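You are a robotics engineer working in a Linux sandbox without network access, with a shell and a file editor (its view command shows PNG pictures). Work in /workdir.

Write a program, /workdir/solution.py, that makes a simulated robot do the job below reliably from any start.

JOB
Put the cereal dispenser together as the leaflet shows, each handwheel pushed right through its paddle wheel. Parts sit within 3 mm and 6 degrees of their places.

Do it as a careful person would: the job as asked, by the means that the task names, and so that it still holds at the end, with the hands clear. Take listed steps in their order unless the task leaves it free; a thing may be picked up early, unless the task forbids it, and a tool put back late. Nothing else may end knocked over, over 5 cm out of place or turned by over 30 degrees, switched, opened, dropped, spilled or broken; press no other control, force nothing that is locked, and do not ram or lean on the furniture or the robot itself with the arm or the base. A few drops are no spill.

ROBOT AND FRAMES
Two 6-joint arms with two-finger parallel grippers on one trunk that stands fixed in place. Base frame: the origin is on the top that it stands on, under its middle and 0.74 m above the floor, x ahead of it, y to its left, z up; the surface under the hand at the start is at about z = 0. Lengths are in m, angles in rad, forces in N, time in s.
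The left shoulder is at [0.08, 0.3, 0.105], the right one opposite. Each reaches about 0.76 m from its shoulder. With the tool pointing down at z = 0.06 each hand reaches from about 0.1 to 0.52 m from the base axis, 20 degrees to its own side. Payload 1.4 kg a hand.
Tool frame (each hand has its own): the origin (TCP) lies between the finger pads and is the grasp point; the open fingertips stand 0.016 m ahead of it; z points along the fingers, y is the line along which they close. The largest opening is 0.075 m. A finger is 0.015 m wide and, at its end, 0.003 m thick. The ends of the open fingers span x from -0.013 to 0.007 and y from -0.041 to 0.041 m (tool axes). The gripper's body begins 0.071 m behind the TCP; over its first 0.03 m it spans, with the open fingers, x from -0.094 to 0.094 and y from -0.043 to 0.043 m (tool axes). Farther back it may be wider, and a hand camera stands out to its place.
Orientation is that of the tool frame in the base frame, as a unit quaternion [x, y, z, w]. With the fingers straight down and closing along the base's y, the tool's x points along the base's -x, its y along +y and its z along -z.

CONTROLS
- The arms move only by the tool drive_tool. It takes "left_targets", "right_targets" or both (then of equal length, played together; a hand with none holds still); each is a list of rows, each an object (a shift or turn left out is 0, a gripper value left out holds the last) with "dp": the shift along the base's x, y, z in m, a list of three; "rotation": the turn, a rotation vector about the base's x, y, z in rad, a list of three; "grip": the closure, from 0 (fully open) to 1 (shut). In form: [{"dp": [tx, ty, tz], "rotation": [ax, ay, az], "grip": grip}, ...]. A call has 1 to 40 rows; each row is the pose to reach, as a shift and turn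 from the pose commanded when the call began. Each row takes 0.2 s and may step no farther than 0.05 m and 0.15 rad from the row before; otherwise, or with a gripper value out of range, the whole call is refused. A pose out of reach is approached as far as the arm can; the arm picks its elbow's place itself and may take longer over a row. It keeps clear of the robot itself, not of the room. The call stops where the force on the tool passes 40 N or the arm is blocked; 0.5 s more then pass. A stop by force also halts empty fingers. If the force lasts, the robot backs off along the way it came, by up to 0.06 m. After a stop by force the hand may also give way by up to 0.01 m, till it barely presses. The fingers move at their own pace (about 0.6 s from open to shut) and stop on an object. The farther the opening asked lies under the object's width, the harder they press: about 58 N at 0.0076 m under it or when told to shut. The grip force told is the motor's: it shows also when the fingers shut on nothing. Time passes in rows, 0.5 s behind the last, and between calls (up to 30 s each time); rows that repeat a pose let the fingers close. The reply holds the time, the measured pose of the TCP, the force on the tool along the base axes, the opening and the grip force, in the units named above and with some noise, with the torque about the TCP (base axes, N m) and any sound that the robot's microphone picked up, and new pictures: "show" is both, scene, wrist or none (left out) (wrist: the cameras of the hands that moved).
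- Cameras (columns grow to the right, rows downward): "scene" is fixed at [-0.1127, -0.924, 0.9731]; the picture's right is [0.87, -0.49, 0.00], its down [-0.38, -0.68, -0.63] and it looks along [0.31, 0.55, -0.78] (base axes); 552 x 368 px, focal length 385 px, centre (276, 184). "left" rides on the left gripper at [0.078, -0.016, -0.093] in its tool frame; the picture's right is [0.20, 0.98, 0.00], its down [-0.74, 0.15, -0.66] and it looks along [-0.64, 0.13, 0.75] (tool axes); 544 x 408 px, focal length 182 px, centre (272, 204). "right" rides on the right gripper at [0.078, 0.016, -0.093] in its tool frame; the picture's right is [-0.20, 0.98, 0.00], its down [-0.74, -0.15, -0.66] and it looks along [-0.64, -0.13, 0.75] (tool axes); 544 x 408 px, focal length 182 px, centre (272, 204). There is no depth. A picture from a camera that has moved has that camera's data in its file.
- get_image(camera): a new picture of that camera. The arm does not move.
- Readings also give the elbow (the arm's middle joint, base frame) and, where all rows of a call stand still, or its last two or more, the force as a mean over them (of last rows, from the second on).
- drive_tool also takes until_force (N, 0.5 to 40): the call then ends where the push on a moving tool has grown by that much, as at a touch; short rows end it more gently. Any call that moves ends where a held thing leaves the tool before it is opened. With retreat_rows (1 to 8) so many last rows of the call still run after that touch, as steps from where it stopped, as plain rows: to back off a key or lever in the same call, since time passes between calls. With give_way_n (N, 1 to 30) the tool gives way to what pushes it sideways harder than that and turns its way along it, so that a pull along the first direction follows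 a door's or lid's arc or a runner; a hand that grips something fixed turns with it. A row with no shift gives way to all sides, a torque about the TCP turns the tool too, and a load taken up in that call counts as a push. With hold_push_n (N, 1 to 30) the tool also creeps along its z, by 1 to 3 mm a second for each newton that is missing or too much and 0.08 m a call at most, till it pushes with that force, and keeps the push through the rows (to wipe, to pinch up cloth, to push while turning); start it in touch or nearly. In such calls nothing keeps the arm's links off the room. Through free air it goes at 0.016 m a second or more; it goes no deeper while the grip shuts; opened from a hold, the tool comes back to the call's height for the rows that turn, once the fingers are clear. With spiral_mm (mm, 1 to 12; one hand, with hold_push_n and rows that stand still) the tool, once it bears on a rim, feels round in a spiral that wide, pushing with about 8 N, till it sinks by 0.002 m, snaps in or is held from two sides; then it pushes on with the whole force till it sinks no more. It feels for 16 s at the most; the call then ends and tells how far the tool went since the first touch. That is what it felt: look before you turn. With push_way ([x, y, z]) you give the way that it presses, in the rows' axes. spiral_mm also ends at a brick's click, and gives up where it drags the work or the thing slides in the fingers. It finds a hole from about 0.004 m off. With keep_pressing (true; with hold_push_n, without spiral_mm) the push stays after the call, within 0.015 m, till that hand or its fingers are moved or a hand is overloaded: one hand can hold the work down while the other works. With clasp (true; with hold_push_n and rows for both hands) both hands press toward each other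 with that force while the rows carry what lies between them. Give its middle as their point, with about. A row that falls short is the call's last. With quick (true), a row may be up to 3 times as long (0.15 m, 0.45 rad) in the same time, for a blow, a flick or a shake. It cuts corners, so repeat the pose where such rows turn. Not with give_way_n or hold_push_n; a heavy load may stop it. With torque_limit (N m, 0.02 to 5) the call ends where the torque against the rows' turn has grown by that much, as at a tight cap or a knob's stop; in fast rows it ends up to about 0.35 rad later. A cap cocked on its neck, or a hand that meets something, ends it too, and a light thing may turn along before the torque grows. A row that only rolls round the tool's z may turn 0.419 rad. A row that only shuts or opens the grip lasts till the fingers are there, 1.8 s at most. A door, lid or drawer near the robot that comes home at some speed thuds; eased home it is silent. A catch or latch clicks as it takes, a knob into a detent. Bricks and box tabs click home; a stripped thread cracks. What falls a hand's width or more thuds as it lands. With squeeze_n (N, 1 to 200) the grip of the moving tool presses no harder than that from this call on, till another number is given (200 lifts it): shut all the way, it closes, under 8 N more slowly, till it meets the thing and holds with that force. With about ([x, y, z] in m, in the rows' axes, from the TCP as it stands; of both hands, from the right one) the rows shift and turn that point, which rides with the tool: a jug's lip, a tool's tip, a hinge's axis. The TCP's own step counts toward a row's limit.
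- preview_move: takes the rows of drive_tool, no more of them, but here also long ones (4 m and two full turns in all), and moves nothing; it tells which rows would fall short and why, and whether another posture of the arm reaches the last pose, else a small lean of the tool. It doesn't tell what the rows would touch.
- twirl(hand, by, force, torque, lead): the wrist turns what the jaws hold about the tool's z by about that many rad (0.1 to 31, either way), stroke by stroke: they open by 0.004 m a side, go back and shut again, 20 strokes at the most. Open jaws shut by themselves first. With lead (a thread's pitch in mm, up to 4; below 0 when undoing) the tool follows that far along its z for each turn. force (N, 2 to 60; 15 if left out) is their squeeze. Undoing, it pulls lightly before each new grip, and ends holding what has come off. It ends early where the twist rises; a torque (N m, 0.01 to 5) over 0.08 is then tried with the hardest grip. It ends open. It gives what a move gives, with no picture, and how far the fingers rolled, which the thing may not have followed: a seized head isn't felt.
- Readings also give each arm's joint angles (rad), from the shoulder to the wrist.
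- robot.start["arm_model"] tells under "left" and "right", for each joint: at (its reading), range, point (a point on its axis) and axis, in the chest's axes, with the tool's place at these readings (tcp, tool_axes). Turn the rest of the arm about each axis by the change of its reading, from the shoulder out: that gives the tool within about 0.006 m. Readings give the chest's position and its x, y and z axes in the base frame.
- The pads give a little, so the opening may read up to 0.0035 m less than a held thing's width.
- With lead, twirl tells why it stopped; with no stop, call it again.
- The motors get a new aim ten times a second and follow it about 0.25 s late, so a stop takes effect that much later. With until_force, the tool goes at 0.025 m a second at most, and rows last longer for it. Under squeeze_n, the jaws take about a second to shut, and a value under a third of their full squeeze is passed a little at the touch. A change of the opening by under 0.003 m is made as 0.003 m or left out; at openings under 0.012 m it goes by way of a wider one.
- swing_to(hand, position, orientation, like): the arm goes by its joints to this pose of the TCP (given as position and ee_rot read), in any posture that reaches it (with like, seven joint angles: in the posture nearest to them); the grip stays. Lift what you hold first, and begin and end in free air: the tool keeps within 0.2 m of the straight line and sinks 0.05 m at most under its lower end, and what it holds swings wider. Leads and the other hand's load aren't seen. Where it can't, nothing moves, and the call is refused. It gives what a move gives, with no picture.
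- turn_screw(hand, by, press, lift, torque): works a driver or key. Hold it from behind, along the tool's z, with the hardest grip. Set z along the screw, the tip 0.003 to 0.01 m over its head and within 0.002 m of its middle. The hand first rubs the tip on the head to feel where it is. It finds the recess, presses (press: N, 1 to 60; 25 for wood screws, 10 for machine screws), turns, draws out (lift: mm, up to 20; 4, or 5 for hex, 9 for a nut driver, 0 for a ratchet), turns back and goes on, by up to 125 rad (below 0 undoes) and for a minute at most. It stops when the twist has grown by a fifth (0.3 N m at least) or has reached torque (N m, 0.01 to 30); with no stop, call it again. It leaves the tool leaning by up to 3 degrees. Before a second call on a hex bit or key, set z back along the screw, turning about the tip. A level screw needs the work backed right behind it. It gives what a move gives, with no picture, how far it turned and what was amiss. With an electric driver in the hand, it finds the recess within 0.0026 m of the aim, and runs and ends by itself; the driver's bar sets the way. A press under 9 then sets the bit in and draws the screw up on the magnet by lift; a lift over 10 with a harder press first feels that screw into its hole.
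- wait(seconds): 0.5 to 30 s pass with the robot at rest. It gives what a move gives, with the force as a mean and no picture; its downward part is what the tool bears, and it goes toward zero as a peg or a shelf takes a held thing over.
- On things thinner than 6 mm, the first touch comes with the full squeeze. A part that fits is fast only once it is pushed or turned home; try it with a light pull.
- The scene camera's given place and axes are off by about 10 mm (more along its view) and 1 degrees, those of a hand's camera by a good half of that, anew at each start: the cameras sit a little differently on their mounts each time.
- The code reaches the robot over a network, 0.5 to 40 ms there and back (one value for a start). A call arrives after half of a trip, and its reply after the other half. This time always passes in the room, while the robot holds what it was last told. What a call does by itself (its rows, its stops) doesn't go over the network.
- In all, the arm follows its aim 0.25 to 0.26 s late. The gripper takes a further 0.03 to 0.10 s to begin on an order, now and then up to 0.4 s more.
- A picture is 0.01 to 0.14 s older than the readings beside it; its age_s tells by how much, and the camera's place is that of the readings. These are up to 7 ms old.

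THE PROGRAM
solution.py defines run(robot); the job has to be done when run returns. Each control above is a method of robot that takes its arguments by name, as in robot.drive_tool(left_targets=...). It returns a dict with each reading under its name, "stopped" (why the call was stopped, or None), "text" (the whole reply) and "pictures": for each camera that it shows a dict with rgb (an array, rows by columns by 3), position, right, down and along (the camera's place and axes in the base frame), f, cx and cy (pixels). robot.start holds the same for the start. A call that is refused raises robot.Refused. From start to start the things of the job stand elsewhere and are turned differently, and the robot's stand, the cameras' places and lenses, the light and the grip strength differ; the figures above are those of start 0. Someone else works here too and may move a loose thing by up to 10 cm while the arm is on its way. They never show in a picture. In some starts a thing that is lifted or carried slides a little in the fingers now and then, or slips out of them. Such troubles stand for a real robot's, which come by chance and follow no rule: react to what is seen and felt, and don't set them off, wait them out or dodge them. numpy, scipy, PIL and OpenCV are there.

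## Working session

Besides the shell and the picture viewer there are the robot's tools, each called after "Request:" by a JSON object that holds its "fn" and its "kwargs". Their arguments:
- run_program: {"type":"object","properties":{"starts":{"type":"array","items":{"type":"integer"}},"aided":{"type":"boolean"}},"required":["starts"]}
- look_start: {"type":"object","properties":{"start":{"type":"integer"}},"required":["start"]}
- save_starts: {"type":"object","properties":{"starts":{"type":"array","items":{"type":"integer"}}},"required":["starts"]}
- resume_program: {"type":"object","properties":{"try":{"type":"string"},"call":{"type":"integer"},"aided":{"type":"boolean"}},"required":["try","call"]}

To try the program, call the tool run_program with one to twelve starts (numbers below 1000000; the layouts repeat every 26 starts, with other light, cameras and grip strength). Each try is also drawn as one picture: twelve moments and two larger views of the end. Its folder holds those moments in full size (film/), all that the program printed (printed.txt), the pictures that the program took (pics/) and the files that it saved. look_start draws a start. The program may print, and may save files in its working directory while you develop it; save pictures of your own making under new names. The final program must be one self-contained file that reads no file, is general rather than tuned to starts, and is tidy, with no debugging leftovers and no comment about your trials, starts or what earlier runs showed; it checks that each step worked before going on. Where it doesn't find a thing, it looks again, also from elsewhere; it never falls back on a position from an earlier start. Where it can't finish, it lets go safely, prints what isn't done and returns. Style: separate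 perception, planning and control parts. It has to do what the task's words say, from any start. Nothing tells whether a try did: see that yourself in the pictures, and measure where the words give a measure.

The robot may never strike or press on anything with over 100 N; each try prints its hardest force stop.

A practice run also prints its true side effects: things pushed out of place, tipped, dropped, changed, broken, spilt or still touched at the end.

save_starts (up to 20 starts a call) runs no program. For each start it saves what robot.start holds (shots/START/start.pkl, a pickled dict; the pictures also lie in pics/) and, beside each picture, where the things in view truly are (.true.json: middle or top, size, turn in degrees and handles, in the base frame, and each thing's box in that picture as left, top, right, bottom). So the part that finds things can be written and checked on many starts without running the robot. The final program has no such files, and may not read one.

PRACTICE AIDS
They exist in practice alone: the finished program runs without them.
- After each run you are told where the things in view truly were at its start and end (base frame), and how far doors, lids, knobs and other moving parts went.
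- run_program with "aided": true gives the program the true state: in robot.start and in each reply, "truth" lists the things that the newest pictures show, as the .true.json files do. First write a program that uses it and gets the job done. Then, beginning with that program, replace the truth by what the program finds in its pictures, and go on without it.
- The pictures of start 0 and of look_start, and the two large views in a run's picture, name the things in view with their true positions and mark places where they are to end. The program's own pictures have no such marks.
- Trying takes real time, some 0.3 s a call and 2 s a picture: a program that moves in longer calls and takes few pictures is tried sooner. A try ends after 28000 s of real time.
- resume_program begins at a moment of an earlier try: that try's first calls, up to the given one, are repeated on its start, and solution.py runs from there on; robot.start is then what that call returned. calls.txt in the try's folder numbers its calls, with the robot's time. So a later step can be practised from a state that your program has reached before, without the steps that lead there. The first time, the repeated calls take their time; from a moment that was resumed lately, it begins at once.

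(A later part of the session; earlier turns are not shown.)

```bash
cd /workdir; cat src/n_handle.py
```

```text
# ======================================================================================
# Control: taking a part, putting it in its place and checking that it is there
# ======================================================================================

PRESS = 2.5 * MM


class Hand:
    """One arm, guided by the eyes."""

    def __init__(self, robot, world, eyes, name):
        self.world, self.eyes, self.name = world, eyes, name
        self.arm, self.tool = Arm(robot, world, name), world.tools[name]
        self.gripped = None

    def look(self, watched=()):
        return self.eyes.look(self.name, watched)

    def body(self, opening=0.0):
        return present_body(self.world, self.name, opening)

    def go(self, goal, grip=None, settle=False, short=0.0):
        """Goes to a tool pose, or stops that far short of it. Tells whether there was a way to go."""
        body = self.body(grip or 0.0)
        path = Route(body, self.tool.joints(), joints_for(self.name, goal)).find()
        if path is None:
            raise Trouble(f"the {self.name} arm finds no clear way")
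        path = dense(path, 0.01)
        count = np.flatnonzero(apart(tool_pose(self.name, path), goal) >= short).max(initial=0)
        if count:
            self.arm.travel(path[:count + 1], body, grip, settle)
        return count > 0

    def park(self):
        if np.abs(self.tool.joints() - PARKED[self.name]).max() > 8 * DEG:
            self.go(tool_pose(self.name, PARKED[self.name]))

    def rise(self):
        """Goes straight up from the start, over everything that stands on the table."""
        start = self.tool.pose()
        outward = unit((start[:3, 3] - arm_root(self.name)) * [1, 1, 0])
        pitched = rot_exp(np.cross(outward, UP) * 22 * DEG) @ start[:3, :3]
        poses = np.array([start, shifted(start, 0.015 * UP), frame(start[:3, 3] + 0.1 * UP - 0.04 * outward, pitched)])
        self.arm.travel(joints_for(self.name, poses), self.body())

    def withdraw(self, shift):
        self.arm.glide([shifted(self.tool.pose(), shift)], step=5 * MM, tail=3, free=False)

    def confirm(self, part, expected):
        """Makes sure that a part still lies where the plan has it. Tells whether it showed."""
        sight = self.look([part])
        if part.misses or not part.known:
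            raise Change(f"the {part.name} is not where it was")
        part.relabel(part.pose(), expected)
        if apart(part.pose(), expected) > 0.012 or angle_between(part.pose(), expected) > 10 * DEG:
            raise Change(f"the {part.name} has moved")
        return part in sight.fits

    def approach(self, part, hold):
        """Brings the open hand over a part, with a look from a safe distance on the way."""
        relative = inverse(hold.place.pose) @ hold.tool
        hover = lambda: shifted(part.pose() @ relative, hold.back)
        shown = self.go(hover(), hold.grasp.opening, short=0.08) and self.confirm(part, hold.place.pose)
        self.go(hover(), hold.grasp.opening, settle=True)
        for _ in range(3):
            if not (self.confirm(part, hold.place.pose) or shown):
                raise Trouble(f"the {part.name} does not show from above")
            if apart(self.tool.pose(), hover()) < 6 * MM:
                break
            self.arm.glide([hover()])
        return hover(), part.pose() @ relative

    def close_on(self, part, hover, target, grasp):
        self.arm.glide([hover, target], step=5 * MM)
        if apart(self.tool.pose(), target) > 1.5 * MM:
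            self.arm.glide([target])
        self.arm.grip(0.0)
        if abs(self.tool.opening + 1.2 * MM - grasp.width) > 4 * MM:
            raise Trouble(f"the fingers did not close on the {part.name} as they should")

    def take(self, part, hold):
        hover, target = self.approach(part, hold)
        try:
            self.close_on(part, hover, target, hold.grasp)
        except Trouble:
            self.arm.relax()
            self.arm.grip(hold.grasp.opening)
            self.withdraw(hover[:3, 3] - self.tool.pose()[:3, 3])
            raise
        variants = part.kind.symmetries @ hold.grasp.pose
        actual = inverse(part.pose()) @ self.tool.pose()
        nominal = variants[np.argmin(angle_between(variants, actual) + 10 * apart(variants, actual))]
        grasp = nudged(nominal, offset(nominal, actual) * [1, 0, 1, 0, 1, 0])
        part.put(self.tool, inverse(grasp), spread((2, 0.7, 2), (1.5, 3, 1.5)))
        part.grasp, self.gripped = hold.grasp, self.tool.opening
        self.withdraw(hold.place.way)
        self.watch_held(part)

    def watch_held(self, part, others=()):
        """Sees how a part sits in the fingers now, and whether some others have moved. Tells what showed."""
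        part.loosen(spread((0.5, 0.2, 0.5), (0.3, 0.6, 0.3)))
        sight = self.look([part, *others])
        if part.misses == 1:
            sight = self.look([part, *others])
        if self.has_lost(part):
            raise Change(f"the {part.name} has slipped out of the fingers")
        return sight.fits

    def has_lost(self, part):
        return self.tool.opening < self.gripped - 5 * MM or (part.misses > 1 and self.tool.opening < 0.5 * self.gripped + 0.3 * MM)

    def carry_near(self, part, place):
        """Carries a part toward its place, and makes sure from a safe distance that nothing has moved there."""
        supports = [(support, support.pose()) for support in place.supports]
        if self.go(shifted(place.pose, place.way) @ inverse(part.local), short=0.11):
            self.eyes.look("scene")
            self.watch_held(part, place.supports[-1:])
        if any(not support.known or apart(support.pose(), pose) > 0.015 for support, pose in supports):
            raise Change("the stand has moved")

    def vantage(self, part, seat):
        """A tool pose near the front of a seat from which its supports show past the held part, and whether they will."""
        front, body = seat.pose_at(norm(seat.way)) @ inverse(part.local), self.body()
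        draws = np.random.default_rng(0).uniform(-1, 1, (2, 120, 3))
        tilts = Rotation.from_rotvec(draws[0] * np.linspace(-0.3, 0.55, 120).clip(0)[:, None]).as_matrix()
        poses = frame(front[:3, 3] + draws[1] * [0.065, 0.065, 0.02] + 0.035 * UP, tilts @ front[:3, :3])
        q = joints_for(self.name, poses)
        poses = poses[(body.spare(q) > 0.1) & (body.clearance(q) > 0.02)]
        shown = np.array([self.eyes.would_show(self.name, pose, seat.place().supports).sum() for pose in poses])
        for k in np.argsort(1500 * apart(poses, front) + 200 * angle_between(poses, front) - 80 * np.sqrt(np.minimum(shown, 200) / 30)):
            if Route(body, *joints_for(self.name, np.array([poses[k], front]))).is_straight(0.01):
                return poses[k], shown[k] > 60
        return front, False

    def align(self, part, seat):
        """Brings a held part right in front of its seat, looking and correcting in turn, and asking less each time."""
        for slack in np.geomspace(1, 3.5, 14) * MM:
            ready = seat.depth + 0.02 * part.kind.radius + 2 * slack
            self.arm.glide([seat.pose_at(ready) @ inverse(part.local)])
            across, along = seat.misfit(ready)
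            if across < slack and abs(along) < 2 * slack:
                self.watch_held(part)
                if part.misses > 1:
                    raise Trouble(f"it does not show how the {part.name} sits in the fingers")
                across, along = seat.misfit(ready)
                if across < 1.2 * slack and abs(along) < 3 * slack:
                    return
        raise Trouble(f"the {part.name} does not come in line with its place")

    def press(self, part, seat, aside, gap, feels, snug, enough):
        """Moves a held part on till that gap is left, feeling round where it bears on a rim. Tells if it got there."""
        target = lambda beyond: shifted(seat.pose_at(gap or -beyond), aside * (gap > 0))
        self.arm.glide([target(PRESS) @ inverse(part.local)], step=2 * MM, tail=5, free=False)
        for inner, (outer, beyond) in zip([1 * MM, *feels[:, 0]], feels):
            if seat.misfit(gap)[1] < snug:
                break
            self.arm.sweep(seat.spiral(target(beyond), inner, outer) @ inverse(part.local))
        self.watch_held(part)
        return seat.misfit(gap)[1] < enough

    def nest(self, part, seat):
        """Sets a part between low rails: its far corner first, well inside, then against the rails, the held wall last."""
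        half, hand = np.abs(part.kind.skin).max(0)[:2] / MM, inverse(part.local)[:2, 3] / MM
        sides, held = np.where(hand < 0, 1, -1), np.abs(hand) > 0.8 * half
        corner = at(*sides * half)
        for outward, height, rise in ((-4 - held, 11, 8), (-4 - held, -1.5, 8), (4.5, -1, 8), (4, -1, 5 * held), (1 + 2.5 * held, -1, -4 * held)):
            slopes = sides * rise / (2 * half)
            tipped = corner @ at(*sides * outward, height, rot_x(-slopes[1]) @ rot_y(slopes[0])) @ inverse(corner)
            self.arm.glide([seat.pose() @ tipped @ inverse(part.local)], step=2 * MM, tail=2, free=False)
        self.watch_held(part)
        across, along = seat.misfit(0.0)
        return along < seat.snug or (along < seat.slack and across < seat.snug)

    def engage(self, part, seat):
        """Takes a part from right in front of its seat into it."""
        if not len(seat.feels):
            return self.nest(part, seat)
        aside = seat.next_aim() + seat.lead * self.tool.pose()[:3, 2] * [1, 1, 0]
        past_rim, home = seat.stages()
        if not self.press(part, seat, aside, *past_rim) or seat.upset() or not self.press(part, seat, aside, *home):
            return False
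        across, along = seat.misfit(0.0)
        if along < seat.snug + 1 * MM and across < 4.5 * MM and not seat.upset():
            return True
        return self.press(part, seat, aside, *home) and not seat.upset()

    def insert(self, part, seat):
        front, supports = lambda: seat.pose_at(norm(seat.way)) @ inverse(part.local), seat.place().supports
        vantage, in_sight = self.vantage(part, seat)
        self.go(vantage)
        if not any(seen.seated() or seen in supports for seen in self.watch_held(part, supports[-1:])) and in_sight:
            raise Trouble(f"the place for the {part.name} does not show")
        self.go(front(), settle=True)
        for _ in range(4 + 2 * seat.sideways):
            self.align(part, seat)
            if seat.upset():
                break
            if self.engage(part, seat):
                return
            self.withdraw((seat.depth + 3 * MM - seat.misfit(0.0)[1]) * seat.direction())
        seat.support.part.suspect = seat.upset() or not self.world.bears(seat.support.part)
        self.arm.glide([front()], tail=3)
        raise Trouble(f"the {part.name} does not go in")

    def centre(self, part, seat):
        """Draws the parts under a seated one back to the middle of their play."""
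        if seat.shallow and norm(seat.off_centre()) > 0.8 * MM:
            self.arm.glide([shifted(seat.pose_at(-1 * MM), -seat.off_centre()) @ inverse(part.local)], tail=6, free=False)

    def set_down(self, part, place):
        tool = lambda shift: shifted(place.pose, shift) @ inverse(part.local)
        self.go(tool(place.way), settle=True)
        self.watch_held(part)
        for beyond in (1.5 * MM, 7 * MM):
            self.arm.glide([tool(-beyond * UP)], step=3 * MM, tail=4, free=False)
            if (part.pose() - place.pose)[2, 3] < 6 * MM:
                return
        self.withdraw(place.way)
        raise Trouble(f"the {part.name} does not come down on the table")

    def slide(self, part, place):
        """Draws a heavy part over the table."""
        start = part.kind.level(part.pose())
        count = int(max(apart(start, place.pose), part.kind.radius * angle_between(start, place.pose)) / 0.01) + 1
        self.arm.haul([blend(start, place.pose, k / count) @ inverse(start) @ self.tool.pose() for k in range(1, count + 1)])
        part.loosen(spread((3, 1, 3), (2, 6, 2)))
        self.watch_held(part)

    def let_go(self, part, seat):
        self.arm.relax()
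        self.arm.grip(part.grasp.release())
        if seat:
            part.sit(seat.support.part, seat.local, seat.play)
        else:
            part.lay(part.kind.level(part.pose()), 5, 4)

    def push_home(self, seat, holding, beyond):
        """Pushes with the fingers on a handwheel's knob, leaning as in that tool pose and aiming that far beyond its seat."""
        touch = touching(self.name, seat, holding)
        clear, pushed = (shifted(touch, gap * seat.direction()) for gap in (12 * MM + max(seat.misfit(0.0)[1], 0), -beyond))
        self.arm.glide([clear], tail=4)
        self.arm.grip(PUSH_OPENING)
        self.arm.glide([pushed], step=2.5 * MM, tail=5, free=False)
        self.arm.glide([clear], tail=2, free=False)
        seat.part.sit(seat.support.part, seat.local, seat.play)

    def push_again(self, seat, touch):
        """Comes back to a seated handwheel and pushes it while it stands out; lightly at first, to keep its chute centred."""
        relative = inverse(seat.pose()) @ touch
        self.go(shifted(touch, STAND_OFF * seat.direction()), PUSH_OPENING, settle=True)
        for beyond in (-1.5 * MM, 1 * MM, 4 * MM):
            seat.part.loosen(spread((0, 3, 0), 0))
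            shown = seat.part in self.look([seat.part]).fits
            chute_out = np.clip(seat.off_centre() @ seat.direction(), 0, 1.5 * MM)
            if shown and seat.misfit(0.0)[1] + chute_out < 1.3 * MM:
                break
            self.push_home(seat, seat.pose() @ relative, beyond + chute_out)
            self.withdraw((STAND_OFF - 12 * MM) * seat.direction())

    def nudge(self, path):
        self.go(path[0], PUSH_OPENING, settle=True)
        for poses in np.split(path[1:], [2, 4]):
            self.arm.glide(poses, step=5 * MM, tail=4, free=False)

    def put(self, part, hold, seat):
        """Brings a held part to its place and lets go. Tells whether it then showed."""
        if seat:
            self.carry_near(part, hold.place)
            self.insert(part, seat)
            self.centre(part, seat)
        elif hold.place.way.any():
            self.carry_near(part, hold.place)
            self.set_down(part, hold.place)
        else:
            self.slide(part, hold.place)
        self.let_go(part, seat)
        if seat and "handwheel" in part.name:
            self.push_home(seat, self.tool.pose(), 8 * MM)
            self.arm.grip(part.grasp.release())
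        self.withdraw(hold.back)
        return part in self.look([part]).fits
```

```bash
cd /workdir; cat src/k_plan.py
```

```text
# ======================================================================================
# Planning: how to hold a part
# ======================================================================================

LEAST_GAP, LEAST_ROOM, LIFT = 5 * MM, 0.06, 0.025 * UP


class Place:
    """A pose for a part, with the way along which it comes out and the parts that it sits on or in."""

    def __init__(self, pose, way=LIFT, supports=()):
        self.pose, self.way, self.supports = pose, way, tuple(supports)


class Hold:
    """A way for a hand to hold a part at a place. The empty hand comes and goes by the shift back."""

    def __init__(self, hand, grasp, place, tool, back, cost):
        self.hand, self.grasp, self.place, self.tool, self.back, self.cost = hand, grasp, place, tool, back, cost


def reaches(world, hand, kind, place, grasps, taking):
    """The tool poses of each grasp's variants at a place (or a stack of them), and how awkward each is."""
    slants = kind.slants if taking and not place.supports else np.zeros(1)
    tips = at(z=14) @ turned(rot_x(slants)) @ at(z=-14)
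    variants = kind.symmetries[:, None] @ np.array([g.pose for g in grasps])[:, None, None] @ tips
    tools = place.pose[..., None, None, None, :, :] @ variants
    q, lifted = (joints_for(hand, pose) for pose in (tools, shifted(tools, place.way)))
    spare = np.minimum(world.tools[hand].spare(q), world.tools[hand].spare(lifted))
    costs = (np.array([g.cost for g in grasps])[:, None, None] + np.abs(slants) / (8 * DEG)
             + 2 * ramp(spare, 0.25, LEAST_ROOM) ** 2 + 0.6 * (q[..., 4] - np.pi / 2) ** 2 + 0.05 * q[..., 5] ** 2)
    for failed, gravity in world.setbacks:
        unlike = (apart(tools, failed.tool) / 0.03) ** 2 + (angle_between(tools, failed.tool) / (20 * DEG)) ** 2
        costs += (failed.hand == hand) * gravity * np.exp(-unlike)
    costs[(spare < LEAST_ROOM * min(grasps[0].margins, world.caution)) | (tools[..., 2, 2] > -0.2)] = np.inf
    return tools.reshape(tools.shape[:-4] + (-1, 4, 4)), costs.reshape(costs.shape[:-2] + (-1,))


def holds(world, hand, part, place, room, grasps, taking):
    """The best hold for each of the grasps that the hand can use at a place. The room has the part there."""
    found = {}
    if not grasps:
        return found
    tools, costs = reaches(world, hand, part.kind, place, grasps, taking)
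    openings = np.array([g.opening if taking else g.release() for g in grasps])
    top = carry(place.pose, part.kind.skin)[:, 2].max()
    for opening in set(openings):
        which, variant = np.nonzero(np.isfinite(costs) & (openings == opening)[:, None])
        if not len(which):
            continue
        tool, body = tools[which, variant], Body(world.tools[hand], room, opening)
        rise = np.maximum(top - carry(tool, [[0, 0, 0.016]])[:, :, 2], 0) + 0.012
        backs = [rise * UP, rise * tool[:, :3, 2] / np.minimum(tool[:, 2:3, 2], -0.5)]
        if part.kind.tipped(place.pose):
            backs.append(0 * rise + 0.04 * place.pose[:3, 2] + 0.015 * UP)
        for back in backs:
            q = joints_for(hand, np.stack([shifted(tool, shift) for shift in (0, back / 2, back, place.way / 2, place.way)]))
            gap = body.clearance(q.reshape(-1, 6), (part,) + place.supports).reshape(5, -1).min(0)
            spare = body.spare(q[2])
            total = costs[which, variant] + 3 * ramp(gap, 0.012, LEAST_GAP) ** 2 + ramp(spare, 0.15, 0.03)
            for k in np.flatnonzero((gap > LEAST_GAP * min(grasps[0].margins, world.caution)) & (spare > 0.03)):
                grasp = grasps[which[k]]
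                if grasp not in found or total[k] < found[grasp].cost:
                    found[grasp] = Hold(hand, grasp, place, tool[k], back[k], total[k])
    return found


# ======================================================================================
# Planning: the leaflet's steps, and what to move next
# ======================================================================================

GENTLY, FIRMLY = ((2.2, 2.5), (3.4, 2.5), (4.6, 2.5)), ((2, 5), (3.5, 8), (5, 11))
PUSH_OPENING, STAND_OFF = 9 * MM, 36 * MM


class Seat:
    """Where a part belongs on its support. It comes in against the way, engaging over the last depth of it.

    Till it is snug, the hand feels round in spirals, each with a radius and an aim beyond the seat; a part that has
    none is set between rails. The hand lets go if no more than the slack is left. A leaning tool aims ahead by the
    lead, as it sags under a load and gives way when it presses. All is in millimetres. The less a seat guides its
    part, the more views it takes to tell that the part sits right.
    """

    def __init__(self, part, support, local, way, depth, feels=GENTLY, snug=3.0, slack=4.0, lead=0.0):
        self.part, self.support, self.local = part, support, local
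        self.way, self.depth, self.feels = (np.array(size) * MM for size in (way, depth, feels))
        self.snug, self.slack, self.lead = snug * MM, slack * MM, lead * MM
        self.shallow, self.sideways, self.attempts, self.sound = depth < 10, way[1] != 0, 0, False
        self.views = 1 + self.shallow + (not len(feels))
        self.play = spread((1, 1, 0.4), (0.4, 15 if "wheel" in part.name else 0.4, 0.07 / part.kind.radius))

    def taken(self):
        return self.support is None or self.part.parent is self.support.part

    def upset(self):
        """Whether the support has been pushed out of true, as a light one is by a shaft that misses its hole."""
        return self.sideways and self.support.part.belied

    def pose(self, site=None):
        """The pose as the parts under it stand now, or with the stand at another site."""
        if self.support is None:
            return self.part.pose() if site is None else site
        real = site is None and self.support.taken()
        return (self.support.part.pose() if real else self.support.pose(site)) @ self.local

    def direction(self):
        return self.pose()[:3, :3] @ unit(self.way)

    def pose_at(self, gap):
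        return shifted(self.pose(), gap * self.direction())

    def stages(self):
        """Gaps to reach in turn, past the rim and home, each with its feels and the shortfalls that are snug and enough."""
        beyond, snug, enough = np.array((4, 1.2, 3) if self.shallow else (7, 2.8, 3.5)) * MM
        return (self.depth - beyond, self.feels[:3 - self.sideways], snug, enough), (0.0, self.feels, self.snug, self.slack)

    def across(self, radii, angles):
        """Shifts across the way."""
        return np.stack([radii * np.cos(angles), radii * np.sin(angles)], -1) @ np.linalg.svd(self.direction()[None])[2][1:]

    def next_aim(self):
        """Where to try next: the middle now and then, else each side in turn. A shaft aims high, as its hole can only rise."""
        self.attempts += 1
        radius, rise = np.array((1.5, 0.6) if self.sideways else (2.4, 0)) * MM
        return self.across((self.attempts % 4 != 1) * radius, 2.3 * self.attempts) + rise * UP

    def spiral(self, middle, inner, outer):
        """Poses that go once round a pose, ever wider and back to it; on a shallow seat they turn to and fro as well."""
        count = int(3.5 * (inner + outer) / (1.5 * MM)) + 2
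        shifts = self.across(np.r_[np.linspace(inner, outer, count), outer / 2, 0], np.r_[np.linspace(0, 7, count), 7.5, 0])
        wiggles = self.shallow * 3 * DEG * np.r_[np.sin(0.9 * np.arange(count + 1)), 0]
        return shifted(middle @ turned(rot_z(wiggles)), shifts)

    def off_centre(self):
        """How far the play of the parts under it has shifted the seat sideways."""
        return (self.pose() - self.pose(self.place().supports[-1].pose()))[:3, 3] * [1, 1, 0]

    def misfit(self, gap):
        """How far the part's leading end is off its pose at that gap: across the way at most, and along it."""
        skin, along = self.part.kind.skin, self.direction()
        heights = skin @ unit(self.way)
        leading = skin[heights < heights.min() + 8 * MM]
        errors = carry(self.part.pose(), leading) - carry(self.pose_at(gap), leading)
        return norm(errors - np.outer(errors @ along, along)).max(), (np.mean(errors @ along) + np.max(errors @ along)) / 2

    def fault(self):
        """How far the part sits off its seat, as a share of what can be told from a fit; a wheel may have any spin."""
        error = offset(self.local, self.part.local)
        error[4] *= "wheel" not in self.part.name
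        error[:2] *= 0.6 if self.part.kind.shape.clear or self.support.part.kind.shape.clear else 1
        perched = self.misfit(0.0)[1] / (0.5 * self.depth) if self.shallow else 0.0
        on_rail = abs(error[3]) / (1.7 * DEG) if not len(self.feels) else 0.0
        return max(norm(error[:3]) / (3 * MM), norm(error[3:]) / (6 * DEG), perched, on_rail)

    def place(self, site=None):
        pose, supports, seat = self.pose(site), [], self.support
        while seat:
            supports, seat = supports + [seat.part], seat.support
        return Place(pose, pose[:3, :3] @ self.way, supports)


def touching(hand, seat, tools):
    """Shifts tool poses along a handwheel's axis till the nearly shut fingers just touch its knob."""
    balls, face = gripper_balls(hand, PUSH_OPENING)[:FINGER_COUNT], KNOB_FACE * MM
    x, y, z = np.moveaxis(carry(inverse(seat.pose()) @ tools, balls[:, :3]), -1, 0)
    deepest = np.max(y + balls[:, 3], -1, where=np.hypot(x, z) < KNOB_RADIUS * MM + balls[:, 3] / 2, initial=face)
    return shifted(tools, (deepest - face)[..., None] * seat.direction())


def leaflet_seats(world):
    """The seats in the leaflet's order; the stand's x runs from its orange label to its green one."""
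    def twins(name):
        return sorted(world.named(name), key=lambda part: carry(inverse(stand.part.pose()), part.middle())[0])

    def coloured(name):
        return world.named("orange " + name) + world.named("green " + name)

    stand = Seat(world.named("stand")[0], None, at(), (0, 0, 0), 0)
    tray = Seat(world.named("tray")[0], stand, at(z=16), (0, 0, 20), 5, (), 3, 5.5)
    bridge = Seat(world.named("bridge")[0], stand, at(z=116), (0, 0, 29), 20)
    chutes = [Seat(part, bridge, at(x, 0, -10), (0, 0, 25), 16) for part, x in zip(twins("chute"), (-WINDOW_X, WINDOW_X))]
    paddles = [Seat(part, chute, at(z=51), (0, 0, 42), 22) for part, chute in zip(twins("paddle wheel"), chutes)]
    wheels = [Seat(part, chute, at(0, -10.3, HOLE_Z), (0, -70, 0), 61, FIRMLY, 2.0)
              for part, chute in zip(coloured("handwheel"), chutes)]
    hoppers = [Seat(part, chute, at(z=60), (0, 0, 17), 6, GENTLY, 2.5, 3, 2.5) for part, chute in zip(twins("hopper"), chutes)]
    lids = [Seat(part, hopper, at(z=123), (0, 0, 16), 7, GENTLY, 2.5, 3, -2.5) for part, hopper in zip(coloured("lid"), hoppers)]
    return [tray, bridge] + chutes + paddles + wheels + hoppers + lids


class Move:
    """Taking a part and putting it on its seat or, with none, on the table, where the onward hold takes it again."""

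    def __init__(self, part, take, put, seat=None, onward=None):
        self.part, self.take, self.put, self.seat, self.onward = part, take, put, seat, onward
        self.cost = take.cost + put.cost


PARKED = {"left": posture("left", 65 * DEG, np.array(0.25), np.array(0.23), 25 * DEG),
          "right": posture("right", -95 * DEG, np.array(0.3), np.array(0.23), 25 * DEG)}
SITES = frame(np.mgrid[0.28:0.345:0.015, -0.34:-0.11:0.02, 0:1].reshape(3, -1, 1).transpose(1, 2, 0),
              rot_z(np.array([-98, -90, -82]) * DEG)).reshape(-1, 4, 4)
LOOKOUTS = np.array([  # distance from the shoulder's axis, height, pitch
    (140, 180, 15), (200, 200, 20), (280, 190, 10), (360, 190, 10), (250, 300, 40), (350, 300, 35), (280, 380, 60)]) * [MM, MM, DEG]
TABLE_SPOTS = np.mgrid[0.1:0.45:0.02, -0.8:0.38:0.02, 0:1].reshape(3, -1, 1).transpose(1, 2, 0)
UNREACHABLE, MOST_MOVES, SPACING = 12.0, 4, 0.016


def other(hand):
    return "left" if hand == "right" else "right"


def present_body(world, hand, opening=0.0):
    """An arm, with what it holds, in the room as it is now."""
    tool, idle = world.tools[hand], world.tools[other(hand)]
    room = Room(world.layout(), world.rests + arm_boxes(idle.hand, idle.joints()))
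    load = [carry(part.local, part.kind.skin) for part in world.known() if part.parent is tool]
    return Body(tool, room, max(opening, tool.opening), *load)


class Planner:
    def __init__(self, world):
        self.world, self.seats = world, leaflet_seats(world)
        self.stand = self.seats[0].support.part
        self.site = self.reviewed = None

    def open_seats(self):
        return [seat for seat in self.seats if not seat.taken()]

    def room(self, layout, hand):
        return Room(layout, self.world.rests + arm_boxes(other(hand), PARKED[other(hand)]))

    def holds(self, part, place, layout, taking, grasps=None):
        """For each hand, the best hold for each grasp."""
        return {hand: holds(self.world, hand, part, place, self.room({**layout, part: place.pose}, hand),
                            list(part.kind.grasps if grasps is None else grasps[hand]), taking) for hand in SIDES}

    def source(self, part, layout):
        """Where a part is. One that hangs in its seat has to come out by the seat's way, and the stand is not lifted."""
        if part is self.stand:
            return Place(layout[part], 0 * UP)
        for seat in self.seats:
            place = seat.place()
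            if seat.part.kind is part.kind and seat.support.taken() and apart(place.pose, layout[part]) < seat.depth + 0.02:
                return Place(layout[part], place.way, place.supports)
        return Place(layout[part])

    def present_hold(self, part):
        """How a part is held now, in the form in which holds are planned."""
        grasp = Grasp(inverse(part.local), part.grasp.width, part.grasp.opening, margins=0.4)
        hold = Hold(part.parent.hand, grasp, Place(part.pose()), part.parent.pose(), 0 * UP, 0.0)
        return {hold.hand: {grasp: hold}, other(hold.hand): {}}

    def as_held(self, move):
        """The hold at the end of a move, now that the part is in the fingers, or None if it is not possible."""
        place = move.seat.place() if move.seat else move.put.place
        puts = self.holds(move.part, place, self.world.layout(), False, self.present_hold(move.part))
        return next(iter(puts[move.put.hand].values()), None)

    def pushes(self, seat):
        """The hands and tool poses with which a seated handwheel can be pushed, the best first."""
        layout, outward, ranked = self.world.layout(), seat.direction(), []
        tools = seat.pose() @ at(0, KNOB_FACE + 5) @ turned(Rotation.random(3000, np.random.default_rng(0)).as_matrix()) @ at(z=-10)
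        tools = tools[(tools[:, :3, 2] @ outward < 0) & (tools[:, 2, 2] < -0.1)]
        for hand, tool in self.world.tools.items():
            body = Body(tool, self.room({p: pose for p, pose in layout.items() if p is not seat.part}, hand), PUSH_OPENING)
< truncated lines 269-295 >
...None):
        if part.held():
            takes = self.present_hold(part)
            puts = self.holds(part, goal, layout, False, takes)
            return [Move(part, takes[hand][grasp], put, seat) for hand in SIDES for grasp, put in puts[hand].items()]
        puts = self.holds(part, goal, layout, False)
        takes = self.holds(part, self.source(part, layout), layout, True, puts)
        moves = [Move(part, take, puts[hand][grasp], seat) for hand in SIDES for grasp, take in takes[hand].items()]
        return sorted(moves, key=lambda move: move.cost)

    def layout_before(self, seat, layout, site=None):
        """How things will stand when it is this seat's turn."""
        earlier = self.seats[:self.seats.index(seat)]
        moved = {} if site is None else {self.stand: site}
        return {**layout, **moved, **{s.part: s.pose(site) for s in earlier if site is not None or not s.taken()}}

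    def spots(self, part, layout, keep_free):
        """Poses in which the part can lie on the table, and a cost for how near they are to other things.

        Parts that are left out of the layout could be cleared away, at a cost.
        """
        kind = part.kind
        lies = kind.lies[:1] + [kind.nearest_lie(part.pose())] * int(kind.tipped(part.pose()))
        step = (10 if kind.radius > 0.1 else 22.5) * DEG
        poses = np.concatenate([frame(TABLE_SPOTS, rot_z(kind.headings(lie, step))).reshape(-1, 4, 4) @ lie for lie in lies])
        fixed = [box for hand in SIDES for box in arm_boxes(hand, PARKED[hand])]
        room = Room({p: pose for p, pose in layout.items() if p is not part}, self.world.rests + fixed + keep_free)
        gaps = room.floor_gaps(carry(poses, kind.skin)).min(1)
        poses, costs = poses[gaps > SPACING], 2.5 * ramp(gaps[gaps > SPACING], 0.06, SPACING) ** 2
        for p, pose in self.world.layout().items():
            if p not in layout and p is not part:
                costs += 2 * (Room({p: pose}, []).floor_gaps(carry(poses, kind.skin)).min(1) < SPACING + 0.01)
        return poses, costs

    def keep_free(self, part):
        """The table around the stand, where no part is to be set down; tall ones keep farther off."""
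        margin = 45 if part.kind.middle[2] > 0.05 else 5
        here, site = self.stand.pose(), self.seats[0].support.pose(self.site)
        return [(here @ at(z=10), (145, 67, 10)), (site @ at(0, -margin, 10), (140 + margin, 62 + 2 * margin, 10))]

    def rough_costs(self, part, poses, partners, taking):
        """The least cost at each pose, by reach alone, of a hold together with its partner at the other end."""
        best = np.full(len(poses), np.inf)
        for hand, paired in partners.items():
            grasps = sorted(paired, key=lambda grasp: paired[grasp].cost)[:10]
            near = np.flatnonzero(norm((poses[:, :3, 3] - arm_root(hand))[:, :2]) < 0.62)
            for rows in np.array_split(near, len(near) // 200 + 1) if grasps and len(near) else []:
                costs = reaches(self.world, hand, part.kind, Place(poses[rows]), grasps, taking)[1].min(-1)
                best[rows] = np.minimum(best[rows], (costs + [paired[g].cost for g in grasps]).min(-1))
        return best

    def set_aside(self, seat, layout, keep_free=()):
        """Moves that lay a part on the table where it can be taken to its seat from, the best first."""
        part = seat.part
        if part.times_moved >= MOST_MOVES and not part.held():
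            return []
        source = Place(part.pose()) if part.held() else self.source(part, layout)
        takes = self.present_hold(part) if part.held() else self.holds(part, source, layout, True)
        later = self.layout_before(seat, layout, self.site)
        finals = self.holds(part, seat.place(self.site), later, False)
        poses, costs = self.spots(part, layout, self.keep_free(part) + list(keep_free))
        costs += 2 * apart(poses, source.pose) + 2 * apart(poses, seat.pose(self.site))
        costs[(apart(poses, source.pose) < 0.03) & (angle_between(poses, source.pose) < 15 * DEG) & (not part.held())] = np.inf
        totals = costs + self.rough_costs(part, poses, takes, False)
        totals[np.isfinite(totals)] += self.rough_costs(part, poses[np.isfinite(totals)], finals, True)
        moves = []
        for _ in range(120):
            k = np.argmin(totals) if len(totals) else None
            if k is None or totals[k] > min([move.cost + 0.3 for move in moves], default=1e9):
                break
            totals[(apart(poses, poses[k]) < 0.03) & (angle_between(poses, poses[k]) < 12 * DEG)] += 0.5
            totals[k], spot = np.inf, Place(poses[k])
            again = self.holds(part, spot, later, True, finals)
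            onward = min((Move(part, hold, finals[hand][grasp]) for hand in SIDES for grasp, hold in again[hand].items()),
                         key=lambda move: move.cost, default=None)
            for hand, puts in self.holds(part, spot, layout, False, takes).items() if onward else []:
                for grasp, put in puts.items():
                    moves.append(Move(part, takes[hand][grasp], put, onward=onward.take))
                    moves[-1].cost += onward.cost + costs[k]
        return sorted(moves, key=lambda move: move.cost)

    def lay_down(self, part):
        """Moves that only get a held part safely onto the table."""
        layout, takes = self.world.layout(), self.present_hold(part)
        poses, costs = self.spots(part, layout, [])
        costs += 3 * apart(poses, part.pose()) + self.rough_costs(part, poses, takes, False)
        for pose in poses[np.argsort(costs)[:40]]:
            for hand, puts in self.holds(part, Place(pose), layout, False, takes).items():
                yield from (Move(part, takes[hand][grasp], put) for grasp, put in puts.items())

    def site_cost(self, site, takers, bound=np.inf):
        """How awkward the rest of the job is with the stand at this site; a part may have to change hands first."""
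        total = 0.0
        for seat in self.open_seats()[::-1]:
            if total < bound:
                found = self.holds(seat.part, seat.place(site), self.layout_before(seat, {}, site), False)
                total += min([hold.cost + 6 * max(hold.cost - 1.2, 0) + 2.5 * (hand not in takers[seat])
                              for hand in SIDES for hold in found[hand].values()] + [UNREACHABLE])
        return total

    def in_the_way(self, site, layout):
        """The seats whose parts lie where the stand would pass on its way to the site."""
        sweep = Room({}, [(blend(self.stand.pose(), site, share) @ at(z=10), (140, 62, 10)) for share in (0.3, 0.65, 1.0)])
        return [seat for seat in self.open_seats() if seat.part in layout
                and sweep.gaps(carry(layout[seat.part], seat.part.kind.skin) * [1, 1, 0]).min() < 0.012]

    def choose_site(self, layout):
        """Where the stand should be for the hands to work on it with ease, or None if it may as well stay."""
        here = self.stand.pose()
        takers = {seat: [hand for hand, found in self.holds(seat.part, Place(seat.part.pose()), {}, True).items() if found]
                  for seat in self.open_seats()}
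        least, best = self.site_cost(here, takers) - 2.5, None
        sites = SITES[Room({}, self.world.rests).floor_gaps(carry(SITES, self.stand.kind.skin)).min(1) > 0.012]
        efforts = [20 * apart(site, here) + 6 * angle_between(site, here) + 2 * len(self.in_the_way(site, layout)) for site in sites]
        for k in np.argsort(efforts)[:60]:
            cost = efforts[k] + self.site_cost(sites[k], takers, least - efforts[k] - 1)
            if cost < least - 1:
                least, best = cost + 0.7, sites[k]
        return best

    def shift_stand(self, layout):
        """Moves that bring the stand to a handy site, or clear its way there."""
        here = self.stand.pose()
        if self.stand.times_moved >= MOST_MOVES:
            self.site = None
        elif self.reviewed is None or apart(here, self.reviewed) > 0.015 or angle_between(here, self.reviewed) > 5 * DEG:
            self.reviewed, self.site = here, self.choose_site(layout)
        if self.site is not None:
            blockers, slide = self.in_the_way(self.site, layout), Place(self.site, 0 * UP)
            for seat in blockers:
                yield from self.set_aside(seat, layout)[:3]
            if blockers:
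                yield from self.make_way(self.set_aside(blockers[0], self.bare(blockers[0].part)))
            else:
                yield from self.direct(self.stand, slide, layout)[:4]
                yield from self.make_way(self.direct(self.stand, slide, self.bare(self.stand)))
        self.site = None

    def bare(self, part):
        """The layout without the loose parts but this one."""
        loose = [seat.part for seat in self.open_seats() if seat.part is not part]
        return {p: pose for p, pose in self.world.layout().items() if p not in loose}

    def hinders(self, other, move):
        """Whether a loose part keeps a move from being made."""
        layout = {**self.bare(move.part), other: other.pose()}
        gap = Room({other: other.pose()}, []).floor_gaps(carry(move.put.place.pose, move.part.kind.skin)).min()
        return (move.onward and gap < SPACING + 0.002) or not all(
            holds(self.world, hold.hand, move.part, hold.place, self.room({**layout, move.part: hold.place.pose}, hold.hand),
                  [hold.grasp], hold is not move.put) for hold in (move.take, move.put, move.onward) if hold)

    def make_way(self, wanted):
        """Moves that clear away what hinders one of the wanted moves, the one that is least hindered first."""
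        layout = self.world.layout()
        hindered = [([seat for seat in self.open_seats() if seat.part in layout and seat.part is not move.part
                      and self.hinders(seat.part, move)], move) for move in wanted[:10]]
        for seats, move in sorted(hindered, key=lambda entry: len(entry[0]) + 9 * (not entry[0]))[:3]:
            half = np.abs(move.part.kind.skin).max(0) / MM + 60
            for seat in seats:
                yield from self.set_aside(seat, layout, [(hold.place.pose, half) for hold in (move.take, move.put)])[:2]

    def will_be_blocked(self, seat, layout):
        """Whether the growing dispenser would keep the hands from a part that is needed later."""
        later = self.layout_before(seat, layout)
        if self.direct(seat.part, seat.place(), later):
            return False
        takes = self.holds(seat.part, self.source(seat.part, layout), later, True)
        return min([hold.cost for hand in SIDES for hold in takes[hand].values()], default=UNREACHABLE) > 3.5

    def moves(self):
        """What could be moved next, the best first."""
        layout, seats = self.world.layout(), self.open_seats()
        first = seats[0]
        for seat in seats:
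            if seat.part.held():
                if seat is first and self.stand.known and not seat.upset():
                    yield from (move for move in self.direct(seat.part, seat.place(), layout, seat) if move.put.cost < 5)
                yield from self.set_aside(seat, layout)[:8]
                yield from self.lay_down(seat.part)
                return
        if not (first.part.known and self.stand.known):
            return
        yield from self.shift_stand(layout)
        for seat in seats[1:]:
            if seat.part.known and self.will_be_blocked(seat, layout):
                yield from self.set_aside(seat, layout)[:3]
        direct = self.direct(first.part, first.place(), layout, first)
        yield from (move for move in direct if move.cost < 6)
        yield from sorted(self.set_aside(first, layout) + direct, key=lambda move: move.cost + 2 * (move.seat is None))[:8]
        bare = self.bare(first.part)
        yield from self.make_way(self.direct(first.part, first.place(), bare, first))
        yield from self.make_way(self.set_aside(first, bare))

    def has_routes(self, move):
        part, tool, layout = move.part, self.world.tools[move.put.hand], self.world.layout()
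        joints = lambda hold, shift: joints_for(tool.hand, shifted(hold.tool, shift))
        goal = joints(move.put, move.put.place.way)
        if part.held():
            return Route(present_body(self.world, tool.hand), tool.joints(), goal).find() is not None
        empty = Body(tool, self.room(layout, tool.hand), move.take.grasp.opening)
        laden = Body(tool, self.room({p: pose for p, pose in layout.items() if p is not part}, tool.hand), move.take.grasp.width,
                     carry(inverse(move.take.tool) @ move.take.place.pose, part.kind.skin))
        return ((part is self.stand or Route(laden, joints(move.take, move.take.place.way), goal).find(rounds=1) is not None)
                and Route(empty, PARKED[tool.hand], joints(move.take, move.take.back)).find(rounds=1) is not None)

    def next_move(self):
        """The best move that the arms find their way for; with none at the usual margins, narrower ones are tried."""
        for self.world.caution in (1.0, 0.45):
            for move in filter(self.has_routes, islice(self.moves(), 40)):
                return move
        return None


def showing(world, hand, poses, points):
    """How well, from 0 to 1, each of some points shows to a hand's camera past the open fingers, from each tool pose."""
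    mount, balls = world.cameras[hand].local, gripper_balls(hand, WIDEST)[:FINGER_COUNT + 11]
    seen, centres = carry(inverse(poses @ mount), points), carry(inverse(mount), balls[:, :3])
    hidden = np.any(unit(seen) @ unit(centres).T > np.cos((balls[:, 3] + 6 * MM) / norm(centres)), -1)
    return ramp(unit(seen)[..., 2], 0.6, 0.85) * np.minimum(0.25 / norm(seen), 1) * ~hidden


def lookouts(world, points, weights, visited):
    """Hands and tool poses from which to look at weighted points, the best first; what has been looked at counts less."""
    ranked = []
    for hand, pose in visited:
        weights = weights * (1 - 0.8 * showing(world, hand, pose, points))
    for hand, tool in world.tools.items():
        body = Body(tool, Room(world.layout(), arm_boxes(other(hand), PARKED[other(hand)])), WIDEST)
        q = np.concatenate([posture(hand, azimuth * DEG, *LOOKOUTS.T) for azimuth in range(-110, 111, 15)])
        q = np.concatenate([q + [0, 0, 0, 0, lean, roll] for lean, roll in ((0, 0), (0, -1.2), (0, 1.2), (-0.5, 0), (0.5, 0))])
        poses = tool_pose(hand, q[(tool.spare(q) > 0.1) & (body.clearance(q) > 0.03)])
        merits = showing(world, hand, poses, points) ** 2 @ weights
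        for earlier_hand, earlier in visited:
            merits *= ramp(apart(poses @ world.cameras[hand].local, earlier @ world.cameras[earlier_hand].local), -0.02, 0.2)
        ranked += [(merit, hand, pose) for merit, pose in zip(merits, poses)]
    return sorted(ranked, key=lambda entry: -entry[0])
```

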